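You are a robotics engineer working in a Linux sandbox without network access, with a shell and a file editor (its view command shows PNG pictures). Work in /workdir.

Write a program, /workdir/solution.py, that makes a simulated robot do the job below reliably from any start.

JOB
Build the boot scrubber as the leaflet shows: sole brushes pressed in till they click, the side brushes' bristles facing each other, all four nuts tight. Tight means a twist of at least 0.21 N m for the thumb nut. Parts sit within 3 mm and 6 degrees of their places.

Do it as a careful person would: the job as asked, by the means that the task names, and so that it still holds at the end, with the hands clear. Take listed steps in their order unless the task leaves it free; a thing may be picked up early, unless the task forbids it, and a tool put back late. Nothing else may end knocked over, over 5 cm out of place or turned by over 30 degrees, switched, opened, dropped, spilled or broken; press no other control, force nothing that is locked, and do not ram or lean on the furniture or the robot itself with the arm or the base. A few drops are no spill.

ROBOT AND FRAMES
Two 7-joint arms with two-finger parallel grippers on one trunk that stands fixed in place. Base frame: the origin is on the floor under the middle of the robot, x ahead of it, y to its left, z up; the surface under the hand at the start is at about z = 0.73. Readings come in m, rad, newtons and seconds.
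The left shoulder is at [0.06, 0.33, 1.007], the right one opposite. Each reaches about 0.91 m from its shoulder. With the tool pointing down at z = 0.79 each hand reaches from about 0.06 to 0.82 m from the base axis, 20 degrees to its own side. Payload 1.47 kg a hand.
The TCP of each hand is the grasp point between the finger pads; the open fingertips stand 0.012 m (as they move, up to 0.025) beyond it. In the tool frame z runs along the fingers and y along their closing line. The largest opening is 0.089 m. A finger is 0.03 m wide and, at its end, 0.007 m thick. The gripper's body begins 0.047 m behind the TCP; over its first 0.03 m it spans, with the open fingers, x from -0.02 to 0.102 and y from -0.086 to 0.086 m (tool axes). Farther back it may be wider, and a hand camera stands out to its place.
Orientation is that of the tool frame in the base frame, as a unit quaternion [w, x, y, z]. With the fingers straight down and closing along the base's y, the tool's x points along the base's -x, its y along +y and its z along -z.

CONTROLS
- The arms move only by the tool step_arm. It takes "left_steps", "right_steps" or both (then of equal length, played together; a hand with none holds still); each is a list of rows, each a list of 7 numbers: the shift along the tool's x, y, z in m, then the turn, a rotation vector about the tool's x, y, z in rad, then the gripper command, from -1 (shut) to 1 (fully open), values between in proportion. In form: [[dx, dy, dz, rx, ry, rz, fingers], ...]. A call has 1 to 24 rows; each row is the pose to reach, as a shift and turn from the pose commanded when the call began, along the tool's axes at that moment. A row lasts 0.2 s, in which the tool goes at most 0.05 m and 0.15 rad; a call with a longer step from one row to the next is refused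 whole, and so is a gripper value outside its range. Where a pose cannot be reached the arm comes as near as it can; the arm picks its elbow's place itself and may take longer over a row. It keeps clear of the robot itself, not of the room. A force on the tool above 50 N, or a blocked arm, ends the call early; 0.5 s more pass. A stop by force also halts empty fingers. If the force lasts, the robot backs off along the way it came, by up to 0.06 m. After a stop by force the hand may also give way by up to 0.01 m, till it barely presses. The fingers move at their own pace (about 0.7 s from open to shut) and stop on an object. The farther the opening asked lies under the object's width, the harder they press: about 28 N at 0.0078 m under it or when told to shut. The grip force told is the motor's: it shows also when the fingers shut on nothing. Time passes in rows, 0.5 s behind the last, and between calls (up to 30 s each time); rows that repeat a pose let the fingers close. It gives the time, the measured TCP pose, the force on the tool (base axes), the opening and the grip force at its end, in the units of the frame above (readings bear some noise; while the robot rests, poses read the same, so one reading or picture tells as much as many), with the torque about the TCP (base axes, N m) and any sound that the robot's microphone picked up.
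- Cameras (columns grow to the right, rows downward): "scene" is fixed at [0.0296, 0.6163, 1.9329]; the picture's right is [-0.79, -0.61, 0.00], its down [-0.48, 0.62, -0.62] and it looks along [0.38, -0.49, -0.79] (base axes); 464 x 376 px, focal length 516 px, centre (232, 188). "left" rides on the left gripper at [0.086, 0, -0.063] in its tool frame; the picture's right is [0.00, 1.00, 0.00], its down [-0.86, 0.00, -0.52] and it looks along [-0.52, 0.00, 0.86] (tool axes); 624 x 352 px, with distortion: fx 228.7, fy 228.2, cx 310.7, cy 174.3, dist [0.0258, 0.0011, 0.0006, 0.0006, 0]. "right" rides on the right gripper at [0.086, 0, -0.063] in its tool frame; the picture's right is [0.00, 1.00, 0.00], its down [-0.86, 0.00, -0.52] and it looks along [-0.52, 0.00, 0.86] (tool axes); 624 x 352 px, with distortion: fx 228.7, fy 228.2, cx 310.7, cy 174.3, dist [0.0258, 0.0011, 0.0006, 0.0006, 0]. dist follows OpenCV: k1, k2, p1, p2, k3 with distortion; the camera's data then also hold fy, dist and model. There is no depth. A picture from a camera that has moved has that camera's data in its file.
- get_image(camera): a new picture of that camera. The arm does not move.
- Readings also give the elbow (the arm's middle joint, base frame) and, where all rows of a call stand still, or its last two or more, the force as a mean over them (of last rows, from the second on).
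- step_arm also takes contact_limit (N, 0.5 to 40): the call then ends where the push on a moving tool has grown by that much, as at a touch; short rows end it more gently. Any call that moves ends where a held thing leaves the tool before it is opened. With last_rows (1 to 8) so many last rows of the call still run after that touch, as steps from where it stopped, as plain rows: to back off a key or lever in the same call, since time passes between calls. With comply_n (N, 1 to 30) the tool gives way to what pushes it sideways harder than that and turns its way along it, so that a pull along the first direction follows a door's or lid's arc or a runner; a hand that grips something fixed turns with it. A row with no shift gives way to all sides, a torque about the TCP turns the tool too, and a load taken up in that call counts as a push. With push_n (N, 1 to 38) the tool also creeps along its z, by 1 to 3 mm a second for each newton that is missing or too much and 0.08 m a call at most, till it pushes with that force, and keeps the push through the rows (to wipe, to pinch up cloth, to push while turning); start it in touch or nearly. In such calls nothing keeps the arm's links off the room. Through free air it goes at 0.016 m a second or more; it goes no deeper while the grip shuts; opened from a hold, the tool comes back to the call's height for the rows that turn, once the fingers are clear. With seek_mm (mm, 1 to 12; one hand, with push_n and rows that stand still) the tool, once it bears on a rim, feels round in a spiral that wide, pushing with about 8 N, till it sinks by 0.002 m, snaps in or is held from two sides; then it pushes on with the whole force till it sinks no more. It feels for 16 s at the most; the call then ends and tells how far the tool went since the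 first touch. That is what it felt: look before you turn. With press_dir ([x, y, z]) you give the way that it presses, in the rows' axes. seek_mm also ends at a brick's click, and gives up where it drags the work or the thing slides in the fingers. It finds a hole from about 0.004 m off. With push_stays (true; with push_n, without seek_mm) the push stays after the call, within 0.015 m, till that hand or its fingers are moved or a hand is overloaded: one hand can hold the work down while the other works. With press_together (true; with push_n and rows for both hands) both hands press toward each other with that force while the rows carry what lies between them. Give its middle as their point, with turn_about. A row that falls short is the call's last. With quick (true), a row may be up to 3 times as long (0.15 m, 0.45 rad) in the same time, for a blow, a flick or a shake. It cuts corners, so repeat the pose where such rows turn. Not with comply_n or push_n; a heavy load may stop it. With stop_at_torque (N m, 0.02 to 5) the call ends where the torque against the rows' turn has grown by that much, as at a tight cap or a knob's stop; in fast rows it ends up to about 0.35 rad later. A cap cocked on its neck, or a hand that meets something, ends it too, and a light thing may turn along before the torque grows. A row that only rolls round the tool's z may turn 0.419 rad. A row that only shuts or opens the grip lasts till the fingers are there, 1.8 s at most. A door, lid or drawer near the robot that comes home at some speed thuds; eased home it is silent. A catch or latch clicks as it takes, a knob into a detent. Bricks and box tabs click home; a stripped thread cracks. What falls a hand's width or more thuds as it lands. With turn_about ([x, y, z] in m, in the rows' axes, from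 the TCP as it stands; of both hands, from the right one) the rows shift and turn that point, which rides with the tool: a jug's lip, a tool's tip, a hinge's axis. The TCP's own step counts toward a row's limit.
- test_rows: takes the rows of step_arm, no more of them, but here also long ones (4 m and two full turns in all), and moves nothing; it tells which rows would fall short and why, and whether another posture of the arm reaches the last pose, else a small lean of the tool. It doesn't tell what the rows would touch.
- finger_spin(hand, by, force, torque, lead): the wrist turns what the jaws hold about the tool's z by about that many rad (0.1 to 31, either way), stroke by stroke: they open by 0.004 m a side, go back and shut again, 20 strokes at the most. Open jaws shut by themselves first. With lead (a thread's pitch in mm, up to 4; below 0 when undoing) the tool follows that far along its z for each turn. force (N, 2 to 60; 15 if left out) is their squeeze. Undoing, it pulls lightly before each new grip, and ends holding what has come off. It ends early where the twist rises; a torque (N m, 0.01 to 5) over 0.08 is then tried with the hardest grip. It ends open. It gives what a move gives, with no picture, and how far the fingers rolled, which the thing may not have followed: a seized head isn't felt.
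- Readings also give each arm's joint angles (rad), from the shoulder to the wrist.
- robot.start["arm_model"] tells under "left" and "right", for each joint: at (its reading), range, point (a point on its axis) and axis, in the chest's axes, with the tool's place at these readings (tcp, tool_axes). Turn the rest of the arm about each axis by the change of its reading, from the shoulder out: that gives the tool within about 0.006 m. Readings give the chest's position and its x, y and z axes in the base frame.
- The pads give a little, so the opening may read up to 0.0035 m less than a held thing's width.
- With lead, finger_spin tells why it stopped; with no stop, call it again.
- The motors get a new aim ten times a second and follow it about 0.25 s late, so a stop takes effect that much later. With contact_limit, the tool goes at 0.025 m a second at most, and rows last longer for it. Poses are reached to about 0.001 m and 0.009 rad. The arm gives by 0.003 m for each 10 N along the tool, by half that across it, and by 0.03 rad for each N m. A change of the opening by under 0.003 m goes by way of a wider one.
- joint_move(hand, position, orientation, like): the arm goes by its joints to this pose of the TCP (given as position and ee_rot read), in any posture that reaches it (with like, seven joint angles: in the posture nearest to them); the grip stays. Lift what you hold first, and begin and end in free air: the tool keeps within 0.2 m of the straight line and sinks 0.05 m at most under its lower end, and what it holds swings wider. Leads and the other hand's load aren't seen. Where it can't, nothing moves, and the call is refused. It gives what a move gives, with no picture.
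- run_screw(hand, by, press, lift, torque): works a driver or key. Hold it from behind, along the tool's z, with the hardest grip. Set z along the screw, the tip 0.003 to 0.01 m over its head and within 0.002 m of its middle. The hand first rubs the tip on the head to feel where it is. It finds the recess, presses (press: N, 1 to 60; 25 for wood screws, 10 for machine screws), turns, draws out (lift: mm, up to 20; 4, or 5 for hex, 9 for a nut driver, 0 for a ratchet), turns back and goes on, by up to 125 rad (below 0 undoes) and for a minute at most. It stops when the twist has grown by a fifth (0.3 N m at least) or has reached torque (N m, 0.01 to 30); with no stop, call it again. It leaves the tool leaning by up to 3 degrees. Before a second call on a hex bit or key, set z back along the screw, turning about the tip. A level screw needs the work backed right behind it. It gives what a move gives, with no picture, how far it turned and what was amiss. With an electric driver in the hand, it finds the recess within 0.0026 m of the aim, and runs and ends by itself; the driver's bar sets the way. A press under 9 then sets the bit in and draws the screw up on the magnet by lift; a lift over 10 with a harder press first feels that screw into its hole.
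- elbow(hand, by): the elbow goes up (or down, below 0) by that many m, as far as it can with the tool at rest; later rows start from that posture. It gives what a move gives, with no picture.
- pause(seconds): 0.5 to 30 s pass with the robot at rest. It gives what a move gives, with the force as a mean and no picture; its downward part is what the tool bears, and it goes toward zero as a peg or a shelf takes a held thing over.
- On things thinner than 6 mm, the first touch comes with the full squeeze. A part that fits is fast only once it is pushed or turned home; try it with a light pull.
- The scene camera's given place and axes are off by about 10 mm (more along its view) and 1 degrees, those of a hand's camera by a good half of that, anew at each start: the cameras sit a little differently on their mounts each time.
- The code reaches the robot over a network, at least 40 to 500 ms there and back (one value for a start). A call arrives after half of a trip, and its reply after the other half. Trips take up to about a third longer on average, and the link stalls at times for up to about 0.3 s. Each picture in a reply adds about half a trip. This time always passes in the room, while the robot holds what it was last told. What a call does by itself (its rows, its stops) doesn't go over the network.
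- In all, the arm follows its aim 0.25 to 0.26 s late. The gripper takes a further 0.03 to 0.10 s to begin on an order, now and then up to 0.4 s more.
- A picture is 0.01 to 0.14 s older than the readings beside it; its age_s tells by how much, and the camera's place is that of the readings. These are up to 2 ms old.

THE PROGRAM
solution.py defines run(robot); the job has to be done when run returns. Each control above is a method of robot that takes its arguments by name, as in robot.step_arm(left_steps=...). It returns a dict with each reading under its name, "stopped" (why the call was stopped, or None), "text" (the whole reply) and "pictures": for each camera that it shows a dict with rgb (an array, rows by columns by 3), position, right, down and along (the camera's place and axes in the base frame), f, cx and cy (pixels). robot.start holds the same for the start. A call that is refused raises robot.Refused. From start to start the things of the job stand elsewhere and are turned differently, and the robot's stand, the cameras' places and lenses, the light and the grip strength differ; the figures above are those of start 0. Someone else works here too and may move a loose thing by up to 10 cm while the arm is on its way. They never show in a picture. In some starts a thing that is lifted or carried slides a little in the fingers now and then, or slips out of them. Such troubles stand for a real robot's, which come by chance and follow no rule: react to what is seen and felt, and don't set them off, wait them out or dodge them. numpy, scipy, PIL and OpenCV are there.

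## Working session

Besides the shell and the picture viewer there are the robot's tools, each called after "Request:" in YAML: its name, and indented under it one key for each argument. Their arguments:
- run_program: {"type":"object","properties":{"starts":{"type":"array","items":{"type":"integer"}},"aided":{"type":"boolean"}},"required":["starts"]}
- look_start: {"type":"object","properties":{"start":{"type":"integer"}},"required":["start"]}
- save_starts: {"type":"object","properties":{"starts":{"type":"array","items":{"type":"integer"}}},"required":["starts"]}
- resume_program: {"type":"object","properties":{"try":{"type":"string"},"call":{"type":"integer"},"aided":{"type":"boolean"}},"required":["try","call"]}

Start 0 reads:
clock: 0.0
left_position: [0.4284, 0.1752, 1.0382]
left_ee_rot: [0.0, 0.0, 1.0, 0.0]
left_contact_force: [0.4, -1.2, 1.0]
left_ft_torque: [-0.04, 0.02, 0.0]
left_finger_gap: 0.0885
left_grip_force: 0.2
left_joint angles: [0.688, -0.278, -0.255, 2.114, -0.072, 1.299, -2.679]
left_elbow: [0.043, 0.357, 1.3025]
right_position: [0.3741, -0.1167, 1.0909]
right_ee_rot: [0.0, 0.0, 1.0, 0.0]
right_contact_force: [0.5, 0.3, 0.1]
right_ft_torque: [0.0, -0.02, 0.02]
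right_finger_gap: 0.0888
right_grip_force: 0.1
right_joint angles: [1.054, -0.361, -0.37, 2.019, -0.129, 1.463, -2.421]
right_elbow: [0.0455, -0.3899, 1.298]
chest position: [0.0001, 0.0001, 1.0071]
chest axes: [[1.0, 0.0004, 0.0], [-0.0004, 1.0, 0.0], [0.0, 0.0, 1.0]]
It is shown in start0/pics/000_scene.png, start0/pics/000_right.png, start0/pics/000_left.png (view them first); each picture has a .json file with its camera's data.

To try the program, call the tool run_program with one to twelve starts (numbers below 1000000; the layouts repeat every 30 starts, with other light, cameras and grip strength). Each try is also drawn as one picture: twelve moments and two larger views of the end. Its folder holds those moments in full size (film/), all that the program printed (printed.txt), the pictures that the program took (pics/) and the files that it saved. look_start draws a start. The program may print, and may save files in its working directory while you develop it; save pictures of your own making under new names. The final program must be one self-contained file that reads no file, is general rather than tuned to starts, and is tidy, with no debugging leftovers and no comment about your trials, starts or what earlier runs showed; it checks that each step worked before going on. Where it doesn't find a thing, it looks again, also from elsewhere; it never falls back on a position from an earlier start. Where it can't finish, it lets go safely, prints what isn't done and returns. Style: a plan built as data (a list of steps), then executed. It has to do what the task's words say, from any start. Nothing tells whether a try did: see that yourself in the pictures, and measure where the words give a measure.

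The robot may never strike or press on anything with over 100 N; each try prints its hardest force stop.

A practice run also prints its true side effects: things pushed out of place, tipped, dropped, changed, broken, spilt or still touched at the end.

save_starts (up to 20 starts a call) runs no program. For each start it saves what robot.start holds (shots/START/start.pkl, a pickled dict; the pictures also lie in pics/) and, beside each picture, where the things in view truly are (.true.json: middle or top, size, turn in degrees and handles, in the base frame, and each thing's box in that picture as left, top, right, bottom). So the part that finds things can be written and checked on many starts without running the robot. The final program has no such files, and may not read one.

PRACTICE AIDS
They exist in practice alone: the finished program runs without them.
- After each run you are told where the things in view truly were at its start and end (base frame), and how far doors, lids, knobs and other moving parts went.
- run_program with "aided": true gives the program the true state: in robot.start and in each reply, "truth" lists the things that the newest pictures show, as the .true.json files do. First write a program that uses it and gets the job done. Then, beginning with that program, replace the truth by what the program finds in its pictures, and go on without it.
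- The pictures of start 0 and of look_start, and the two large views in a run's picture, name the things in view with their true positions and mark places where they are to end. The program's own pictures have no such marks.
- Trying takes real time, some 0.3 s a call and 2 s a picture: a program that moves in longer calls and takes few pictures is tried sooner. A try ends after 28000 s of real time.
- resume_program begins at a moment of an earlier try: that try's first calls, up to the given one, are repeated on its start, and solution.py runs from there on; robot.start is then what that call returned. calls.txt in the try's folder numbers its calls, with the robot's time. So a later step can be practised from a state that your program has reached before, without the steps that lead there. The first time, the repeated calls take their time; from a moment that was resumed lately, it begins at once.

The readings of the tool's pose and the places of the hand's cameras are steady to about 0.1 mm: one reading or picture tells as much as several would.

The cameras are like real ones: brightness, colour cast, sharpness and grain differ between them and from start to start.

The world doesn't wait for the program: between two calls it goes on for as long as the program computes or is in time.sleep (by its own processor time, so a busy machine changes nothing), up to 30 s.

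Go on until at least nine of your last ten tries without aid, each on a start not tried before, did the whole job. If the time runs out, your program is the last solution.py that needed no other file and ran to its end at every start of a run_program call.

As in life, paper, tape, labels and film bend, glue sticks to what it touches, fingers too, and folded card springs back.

```bash
cd /workdir; ls -laR . | head -50; for f in start0/pics/*.json; do echo $f; cat $f; echo; done; nproc; python3 -V
```

```text
.:
total 16
drwxr-xr-x  4 agent agent 4096 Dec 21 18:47 .
drwxr-xr-x 22 root  root  4096 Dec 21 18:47 ..
drwxr-xr-x  2 agent agent 4096 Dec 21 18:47 pics
drwxr-xr-x  3 agent agent 4096 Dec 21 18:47 start0

./pics:
total 8
drwxr-xr-x 2 agent agent 4096 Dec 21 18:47 .
drwxr-xr-x 4 agent agent 4096 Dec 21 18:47 ..

./start0:
total 12
drwxr-xr-x 3 agent agent 4096 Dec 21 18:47 .
drwxr-xr-x 4 agent agent 4096 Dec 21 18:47 ..
drwxr-xr-x 2 agent agent 4096 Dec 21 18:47 pics

./start0/pics:
total 868
drwxr-xr-x 2 agent agent   4096 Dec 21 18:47 .
drwxr-xr-x 3 agent agent   4096 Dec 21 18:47 ..
-rw-r--r-- 1 agent agent    273 Jan  1  1970 000_left.json
-rw-r--r-- 1 agent agent 294445 Jan  1  1970 000_left.png
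-rw-r--r-- 1 agent agent    274 Jan  1  1970 000_right.json
-rw-r--r-- 1 agent agent 304614 Jan  1  1970 000_right.png
-rw-r--r-- 1 agent agent    199 Jan  1  1970 000_scene.json
-rw-r--r-- 1 agent agent 262466 Jan  1  1970 000_scene.png
start0/pics/000_left.json
{"position": [0.3413, 0.1752, 1.1014], "right": [-0.0014, 1.0, -0.0004], "down": [0.8556, 0.0014, 0.5178], "along": [0.5178, 0.0004, -0.8556], "f": 228.7, "cx": 310.7, "cy": 174.3, "fy": 228.2, "dist": [0.0258, 0.0011, 0.0006, 0.0006, 0], "model": "radial", "age_s": 0.049}
start0/pics/000_right.json
{"position": [0.2878, -0.1161, 1.1541], "right": [-0.0012, 1.0, -0.0005], "down": [0.8556, 0.0012, 0.5176], "along": [0.5176, 0.0003, -0.8556], "f": 228.7, "cx": 310.7, "cy": 174.3, "fy": 228.2, "dist": [0.0258, 0.0011, 0.0006, 0.0006, 0], "model": "radial", "age_s": 0.031}
start0/pics/000_scene.json
{"position": [0.0296, 0.6163, 1.9329], "right": [-0.7907, -0.6122, 0.0], "down": [-0.4815, 0.6219, -0.6176], "along": [0.3781, -0.4883, -0.7865], "f": 516.5, "cx": 232.0, "cy": 188.0, "age_s": 0.026}
2
Python 3.13.15
```

View /workdir/start0/pics/000_scene.png

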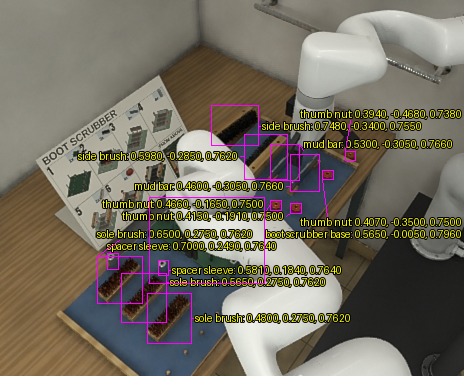

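View /workdir/start0/pics/000_right.png

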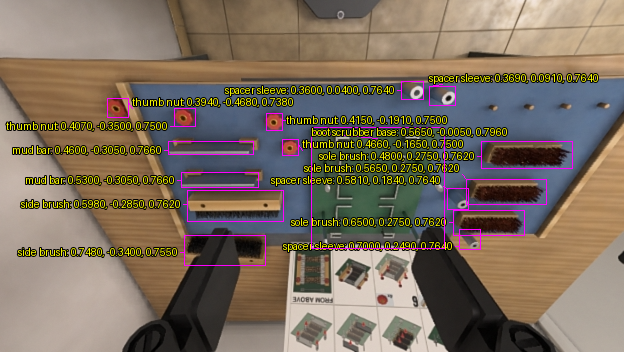

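View /workdir/start0/pics/000_left.png

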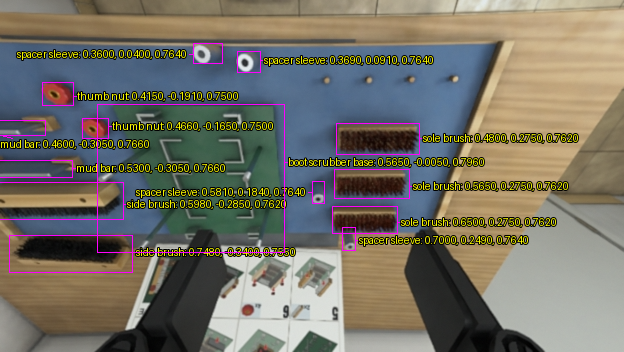

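Request:
save_starts:
  starts: [0,1,2,3,4,5,6,7,8,9,10,11,12,13,14,15,16,17,18,19]

```text
shots/0: start.pkl, pics/000_scene.true.json, pics/000_right.true.json, pics/000_left.true.json
shots/1: start.pkl, pics/000_scene.true.json, pics/000_right.true.json, pics/000_left.true.json
shots/2: start.pkl, pics/000_scene.true.json, pics/000_right.true.json, pics/000_left.true.json
shots/3: start.pkl, pics/000_scene.true.json, pics/000_right.true.json, pics/000_left.true.json
shots/4: start.pkl, pics/000_scene.true.json, pics/000_right.true.json, pics/000_left.true.json
shots/5: start.pkl, pics/000_scene.true.json, pics/000_right.true.json, pics/000_left.true.json
shots/6: start.pkl, pics/000_scene.true.json, pics/000_right.true.json, pics/000_left.true.json
shots/7: start.pkl, pics/000_scene.true.json, pics/000_right.true.json, pics/000_left.true.json
shots/8: start.pkl, pics/000_scene.true.json, pics/000_right.true.json, pics/000_left.true.json
shots/9: start.pkl, pics/000_scene.true.json, pics/000_right.true.json, pics/000_left.true.json
shots/10: start.pkl, pics/000_scene.true.json, pics/000_right.true.json, pics/000_left.true.json
shots/11: start.pkl, pics/000_scene.true.json, pics/000_right.true.json, pics/000_left.true.json
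shots/12: start.pkl, pics/000_scene.true.json, pics/000_right.true.json, pics/000_left.true.json
shots/13: start.pkl, pics/000_scene.true.json, pics/000_right.true.json, pics/000_left.true.json
shots/14: start.pkl, pics/000_scene.true.json, pics/000_right.true.json, pics/000_left.true.json
shots/15: start.pkl, pics/000_scene.true.json, pics/000_right.true.json, pics/000_left.true.json
shots/16: start.pkl, pics/000_scene.true.json, pics/000_right.true.json, pics/000_left.true.json
shots/17: start.pkl, pics/000_scene.true.json, pics/000_right.true.json, pics/000_left.true.json
shots/18: start.pkl, pics/000_scene.true.json, pics/000_right.true.json, pics/000_left.true.json
shots/19: start.pkl, pics/000_scene.true.json, pics/000_right.true.json, pics/000_left.true.json
```

Request:
save_starts:
  starts: [20,21,22,23,24,25,26,27,28,29]

```text
shots/20: start.pkl, pics/000_scene.true.json, pics/000_right.true.json, pics/000_left.true.json
shots/21: start.pkl, pics/000_scene.true.json, pics/000_right.true.json, pics/000_left.true.json
shots/22: start.pkl, pics/000_scene.true.json, pics/000_right.true.json, pics/000_left.true.json
shots/23: start.pkl, pics/000_scene.true.json, pics/000_right.true.json, pics/000_left.true.json
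shots/24: start.pkl, pics/000_scene.true.json, pics/000_right.true.json, pics/000_left.true.json
shots/25: start.pkl, pics/000_scene.true.json, pics/000_right.true.json, pics/000_left.true.json
shots/26: start.pkl, pics/000_scene.true.json, pics/000_right.true.json, pics/000_left.true.json
shots/27: start.pkl, pics/000_scene.true.json, pics/000_right.true.json, pics/000_left.true.json
shots/28: start.pkl, pics/000_scene.true.json, pics/000_right.true.json, pics/000_left.true.json
shots/29: start.pkl, pics/000_scene.true.json, pics/000_right.true.json, pics/000_left.true.json
```

```bash
cd /workdir; ls -la shots/0 shots/0/pics; cat shots/0/pics/000_right.true.json; python3 -c "
import pickle
d=pickle.load(open('shots/0/start.pkl','rb'))
for k,v in d.items():
    if k=='pictures':
        for c,p in v.items(): print(c,{a:(b.shape if hasattr(b,'shape') else b) for a,b in p.items()})
    else: print(k,':',v)
"; pip list 2>/dev/null; free -g; which gcc g++ cc
```

```text
shots/0:
total 1816
drwxr-xr-x  3 agent agent    4096 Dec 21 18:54 .
drwxr-xr-x 32 agent agent    4096 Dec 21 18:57 ..
drwxr-xr-x  2 agent agent    4096 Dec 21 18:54 pics
-rw-r--r--  1 agent agent 1846195 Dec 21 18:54 start.pkl

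shots/0/pics:
total 832
drwxr-xr-x 2 agent agent   4096 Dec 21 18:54 .
drwxr-xr-x 3 agent agent   4096 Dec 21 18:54 ..
-rw-r--r-- 1 agent agent    273 Jan  1  1970 000_left.json
-rw-r--r-- 1 agent agent 277822 Jan  1  1970 000_left.png
-rw-r--r-- 1 agent agent   2676 Jan  1  1970 000_left.true.json
-rw-r--r-- 1 agent agent    274 Jan  1  1970 000_right.json
-rw-r--r-- 1 agent agent 287760 Jan  1  1970 000_right.png
-rw-r--r-- 1 agent agent   2743 Jan  1  1970 000_right.true.json
-rw-r--r-- 1 agent agent    199 Jan  1  1970 000_scene.json
-rw-r--r-- 1 agent agent 247266 Jan  1  1970 000_scene.png
-rw-r--r-- 1 agent agent   2688 Jan  1  1970 000_scene.true.json
{"time_s": 0.0, "things": [{"name": "spacer sleeve", "centre": [0.369, 0.091, 0.764], "size": [0.02, 0.02, 0.045], "yaw": -116.0, "tilt": 0, "foot_top_z": [0.742, 0.787], "box": [429, 86, 455, 105]}, {"name": "spacer sleeve", "centre": [0.36, 0.04, 0.764], "size": [0.02, 0.02, 0.045], "yaw": 126.0, "tilt": 0, "foot_top_z": [0.742, 0.787], "box": [401, 81, 423, 99]}, {"name": "spacer sleeve", "centre": [0.7, 0.249, 0.764], "size": [0.02, 0.02, 0.045], "yaw": 79.0, "tilt": 0, "foot_top_z": [0.742, 0.787], "box": [459, 229, 480, 249]}, {"name": "spacer sleeve", "centre": [0.581, 0.184, 0.764], "size": [0.02, 0.02, 0.045], "yaw": 35.0, "tilt": 0, "foot_top_z": [0.742, 0.787], "box": [447, 188, 468, 209]}, {"name": "side brush", "centre": [0.598, -0.285, 0.762], "size": [0.051, 0.19, 0.04], "yaw": 0.0, "tilt": 0, "foot_top_z": [0.742, 0.782], "box": [187, 190, 283, 221]}, {"name": "mud bar", "centre": [0.46, -0.305, 0.766], "size": [0.14, 0.006, 0.048], "yaw": -90.0, "tilt": 0, "foot_top_z": [0.742, 0.79], "box": [168, 141, 253, 154]}, {"name": "side brush", "centre": [0.748, -0.34, 0.755], "size": [0.051, 0.19, 0.04], "yaw":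 173.0, "tilt": 14, "foot_top_z": [0.73, 0.781], "box": [184, 235, 265, 265]}, {"name": "mud bar", "centre": [0.53, -0.305, 0.766], "size": [0.14, 0.006, 0.048], "yaw": -90.0, "tilt": 0, "foot_top_z": [0.742, 0.79], "box": [181, 172, 258, 187]}, {"name": "sole brush", "centre": [0.48, 0.275, 0.762], "size": [0.12, 0.036, 0.04], "yaw": -90.0, "tilt": 0, "foot_top_z": [0.742, 0.782], "box": [481, 141, 572, 168]}, {"name": "sole brush", "centre": [0.565, 0.275, 0.762], "size": [0.12, 0.036, 0.04], "yaw": -90.0, "tilt": 0, "foot_top_z": [0.742, 0.782], "box": [466, 179, 546, 204]}, {"name": "sole brush", "centre": [0.65, 0.275, 0.762], "size": [0.12, 0.036, 0.04], "yaw": -90.0, "tilt": 0, "foot_top_z": [0.742, 0.782], "box": [453, 210, 524, 235]}, {"name": "thumb nut", "centre": [0.394, -0.468, 0.738], "size": [0.03, 0.03, 0.016], "yaw": 166.0, "tilt": 0, "foot_top_z": [0.73, 0.746], "box": [107, 98, 128, 117]}, {"name": "thumb nut", "centre": [0.466, -0.165, 0.75], "size": [0.03, 0.03, 0.016], "yaw": -122.0, "tilt": 0, "foot_top_z": [0.742, 0.758], "box": [282, 139, 298, 155]}, {"name": "thumb nut", "centre": [0.415, -0.191, 0.75], "size": [0.03, 0.03, 0.016], "yaw": 0.0, "tilt": 0, "foot_top_z": [0.742, 0.758], "box": [266, 113, 282, 130]}, {"name": "thumb nut", "centre": [0.407, -0.35, 0.75], "size": [0.03, 0.03, 0.016], "yaw": 51.0, "tilt": 0, "foot_top_z": [0.742, 0.758], "box": [174, 108, 195, 126]}, {"name": "boot scrubber base", "centre": [0.565, -0.005, 0.796], "size": [0.24, 0.27, 0.109], "yaw": -90.0, "tilt": 0, "foot_top_z": [0.742, 0.851], "box": [311, 127, 444, 248]}]}stopped : None
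text : clock: 0.0
left_position: [0.4284, 0.1752, 1.0382]
left_ee_rot: [0.0, 0.0, 1.0, 0.0]
left_contact_force: [0.4, -1.2, 1.0]
left_ft_torque: [-0.04, 0.02, 0.0]
left_finger_gap: 0.0885
left_grip_force: 0.2
left_joint angles: [0.688, -0.278, -0.255, 2.114, -0.072, 1.299, -2.679]
left_elbow: [0.043, 0.357, 1.3025]
right_position: [0.3741, -0.1167, 1.0909]
right_ee_rot: [0.0, 0.0, 1.0, 0.0]
right_contact_force: [0.5, 0.3, 0.1]
right_ft_torque: [0.0, -0.02, 0.02]
right_finger_gap: 0.0888
right_grip_force: 0.1
right_joint angles: [1.054, -0.361, -0.37, 2.019, -0.129, 1.463, -2.421]
right_elbow: [0.0455, -0.3899, 1.298]
chest position: [0.0001, 0.0001, 1.0071]
chest axes: [[1.0, 0.0004, 0.0], [-0.0004, 1.0, 0.0], [0.0, 0.0, 1.0]]
clock : 0.0
left_position : [0.4284, 0.1752, 1.0382]
left_ee_rot : [0.0, 0.0, 1.0, 0.0]
left_contact_force : [0.4, -1.2, 1.0]
left_ft_torque : [-0.04, 0.02, 0.0]
left_finger_gap : 0.0885
left_grip_force : 0.2
left_joint angles : [0.688, -0.278, -0.255, 2.114, -0.072, 1.299, -2.679]
left_elbow : [0.043, 0.357, 1.3025]
right_position : [0.3741, -0.1167, 1.0909]
right_ee_rot : [0.0, 0.0, 1.0, 0.0]
right_contact_force : [0.5, 0.3, 0.1]
right_ft_torque : [0.0, -0.02, 0.02]
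right_finger_gap : 0.0888
right_grip_force : 0.1
right_joint angles : [1.054, -0.361, -0.37, 2.019, -0.129, 1.463, -2.421]
right_elbow : [0.0455, -0.3899, 1.298]
chest position : [0.0001, 0.0001, 1.0071]
chest axes : [[1.0, 0.0004, 0.0], [-0.0004, 1.0, 0.0], [0.0, 0.0, 1.0]]
scene {'position': (3,), 'right': (3,), 'down': (3,), 'along': (3,), 'f': 516.5, 'cx': 232.0, 'cy': 188.0, 'age_s': 0.026, 'rgb': (376, 464, 3)}
right {'position': (3,), 'right': (3,), 'down': (3,), 'along': (3,), 'f': 228.7, 'cx': 310.7, 'cy': 174.3, 'fy': 228.2, 'dist': (5,), 'model': 'radial', 'age_s': 0.031, 'rgb': (352, 624, 3)}
left {'position': (3,), 'right': (3,), 'down': (3,), 'along': (3,), 'f': 228.7, 'cx': 310.7, 'cy': 174.3, 'fy': 228.2, 'dist': (5,), 'model': 'radial', 'age_s': 0.049, 'rgb': (352, 624, 3)}
arm_model : {'left': {'at': [0.68714, -0.27838, -0.25412, 2.11342, -0.07173, 1.2987, -2.67943], 'range': [[-3.05433, 3.05433], [-2.02458, 2.05949], [-3.05433, 3.05433], [-0.05236, 3.15905], [-3.05433, 3.05433], [-1.65806, 3.10669], [-3.05433, 3.05433]], 'point': [[0.06, 0.33, 0.0], [0.06, 0.33, 0.0], [-0.0022, 0.3811, 0.2817], [0.0439, 0.3603, 0.2957], [0.3603, 0.209, 0.2781], [0.3603, 0.209, 0.2781], [0.4284, 0.1751, 0.1811]], 'axis': [[0.0, 0.0, -1.0], [0.6344, 0.773, 0.0], [0.2124, -0.1743, -0.9615], [0.4272, 0.9015, -0.0691], [-0.8623, 0.4292, 0.2688], [0.4456, 0.8953, 0.0], [0.0001, 0.0, 1.0]], 'slides': [False, False, False, False, False, False, False], 'tcp': [0.4283, 0.1751, 0.0313], 'tool_axes': [[-1.0, -0.0003, 0.0001], [-0.0003, 1.0, 0.0], [-0.0001, 0.0, -1.0]]}, 'right': {'at': [1.05488, -0.36111, -0.37018, 2.01865, -0.12898, 1.46224, -2.4213], 'range': [[-3.05433, 3.05433], [-2.02458, 2.05949], [-3.05433, 3.05433], [-0.05236, 3.15905], [-3.05433, 3.05433], [-1.65806, 3.10669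], [-3.05433, 3.05433]], 'point': [[0.06, -0.33, 0.0], [0.06, -0.33, 0.0], [0.0089, -0.42, 0.2741], [0.0481, -0.3896, 0.2914], [0.3167, -0.1669, 0.3307], [0.3167, -0.1669, 0.3307], [0.3738, -0.1167, 0.2337]], 'axis': [[0.0, 0.0, 1.0], [-0.8698, 0.4933, 0.0], [-0.1743, -0.3073, 0.9355], [-0.6439, 0.7543, 0.1278], [0.7469, 0.656, -0.1084], [-0.6599, 0.7514, 0.0], [0.0001, 0.0, -1.0]], 'slides': [False, False, False, False, False, False, False], 'tcp': [0.3738, -0.1167, 0.0839], 'tool_axes': [[-1.0, -0.0003, -0.0001], [-0.0003, 1.0, 0.0], [0.0001, 0.0, -1.0]]}}
               total        used        free      shared  buff/cache   available
Mem:               3           0           3           0           0           3
Swap:              0           0           0which: no gcc in (/usr/local/sbin:/usr/local/bin:/usr/sbin:/usr/bin:/sbin:/bin)
which: no g++ in (/usr/local/sbin:/usr/local/bin:/usr/sbin:/usr/bin:/sbin:/bin)
which: no cc in (/usr/local/sbin:/usr/local/bin:/usr/sbin:/usr/bin:/sbin:/bin)
```

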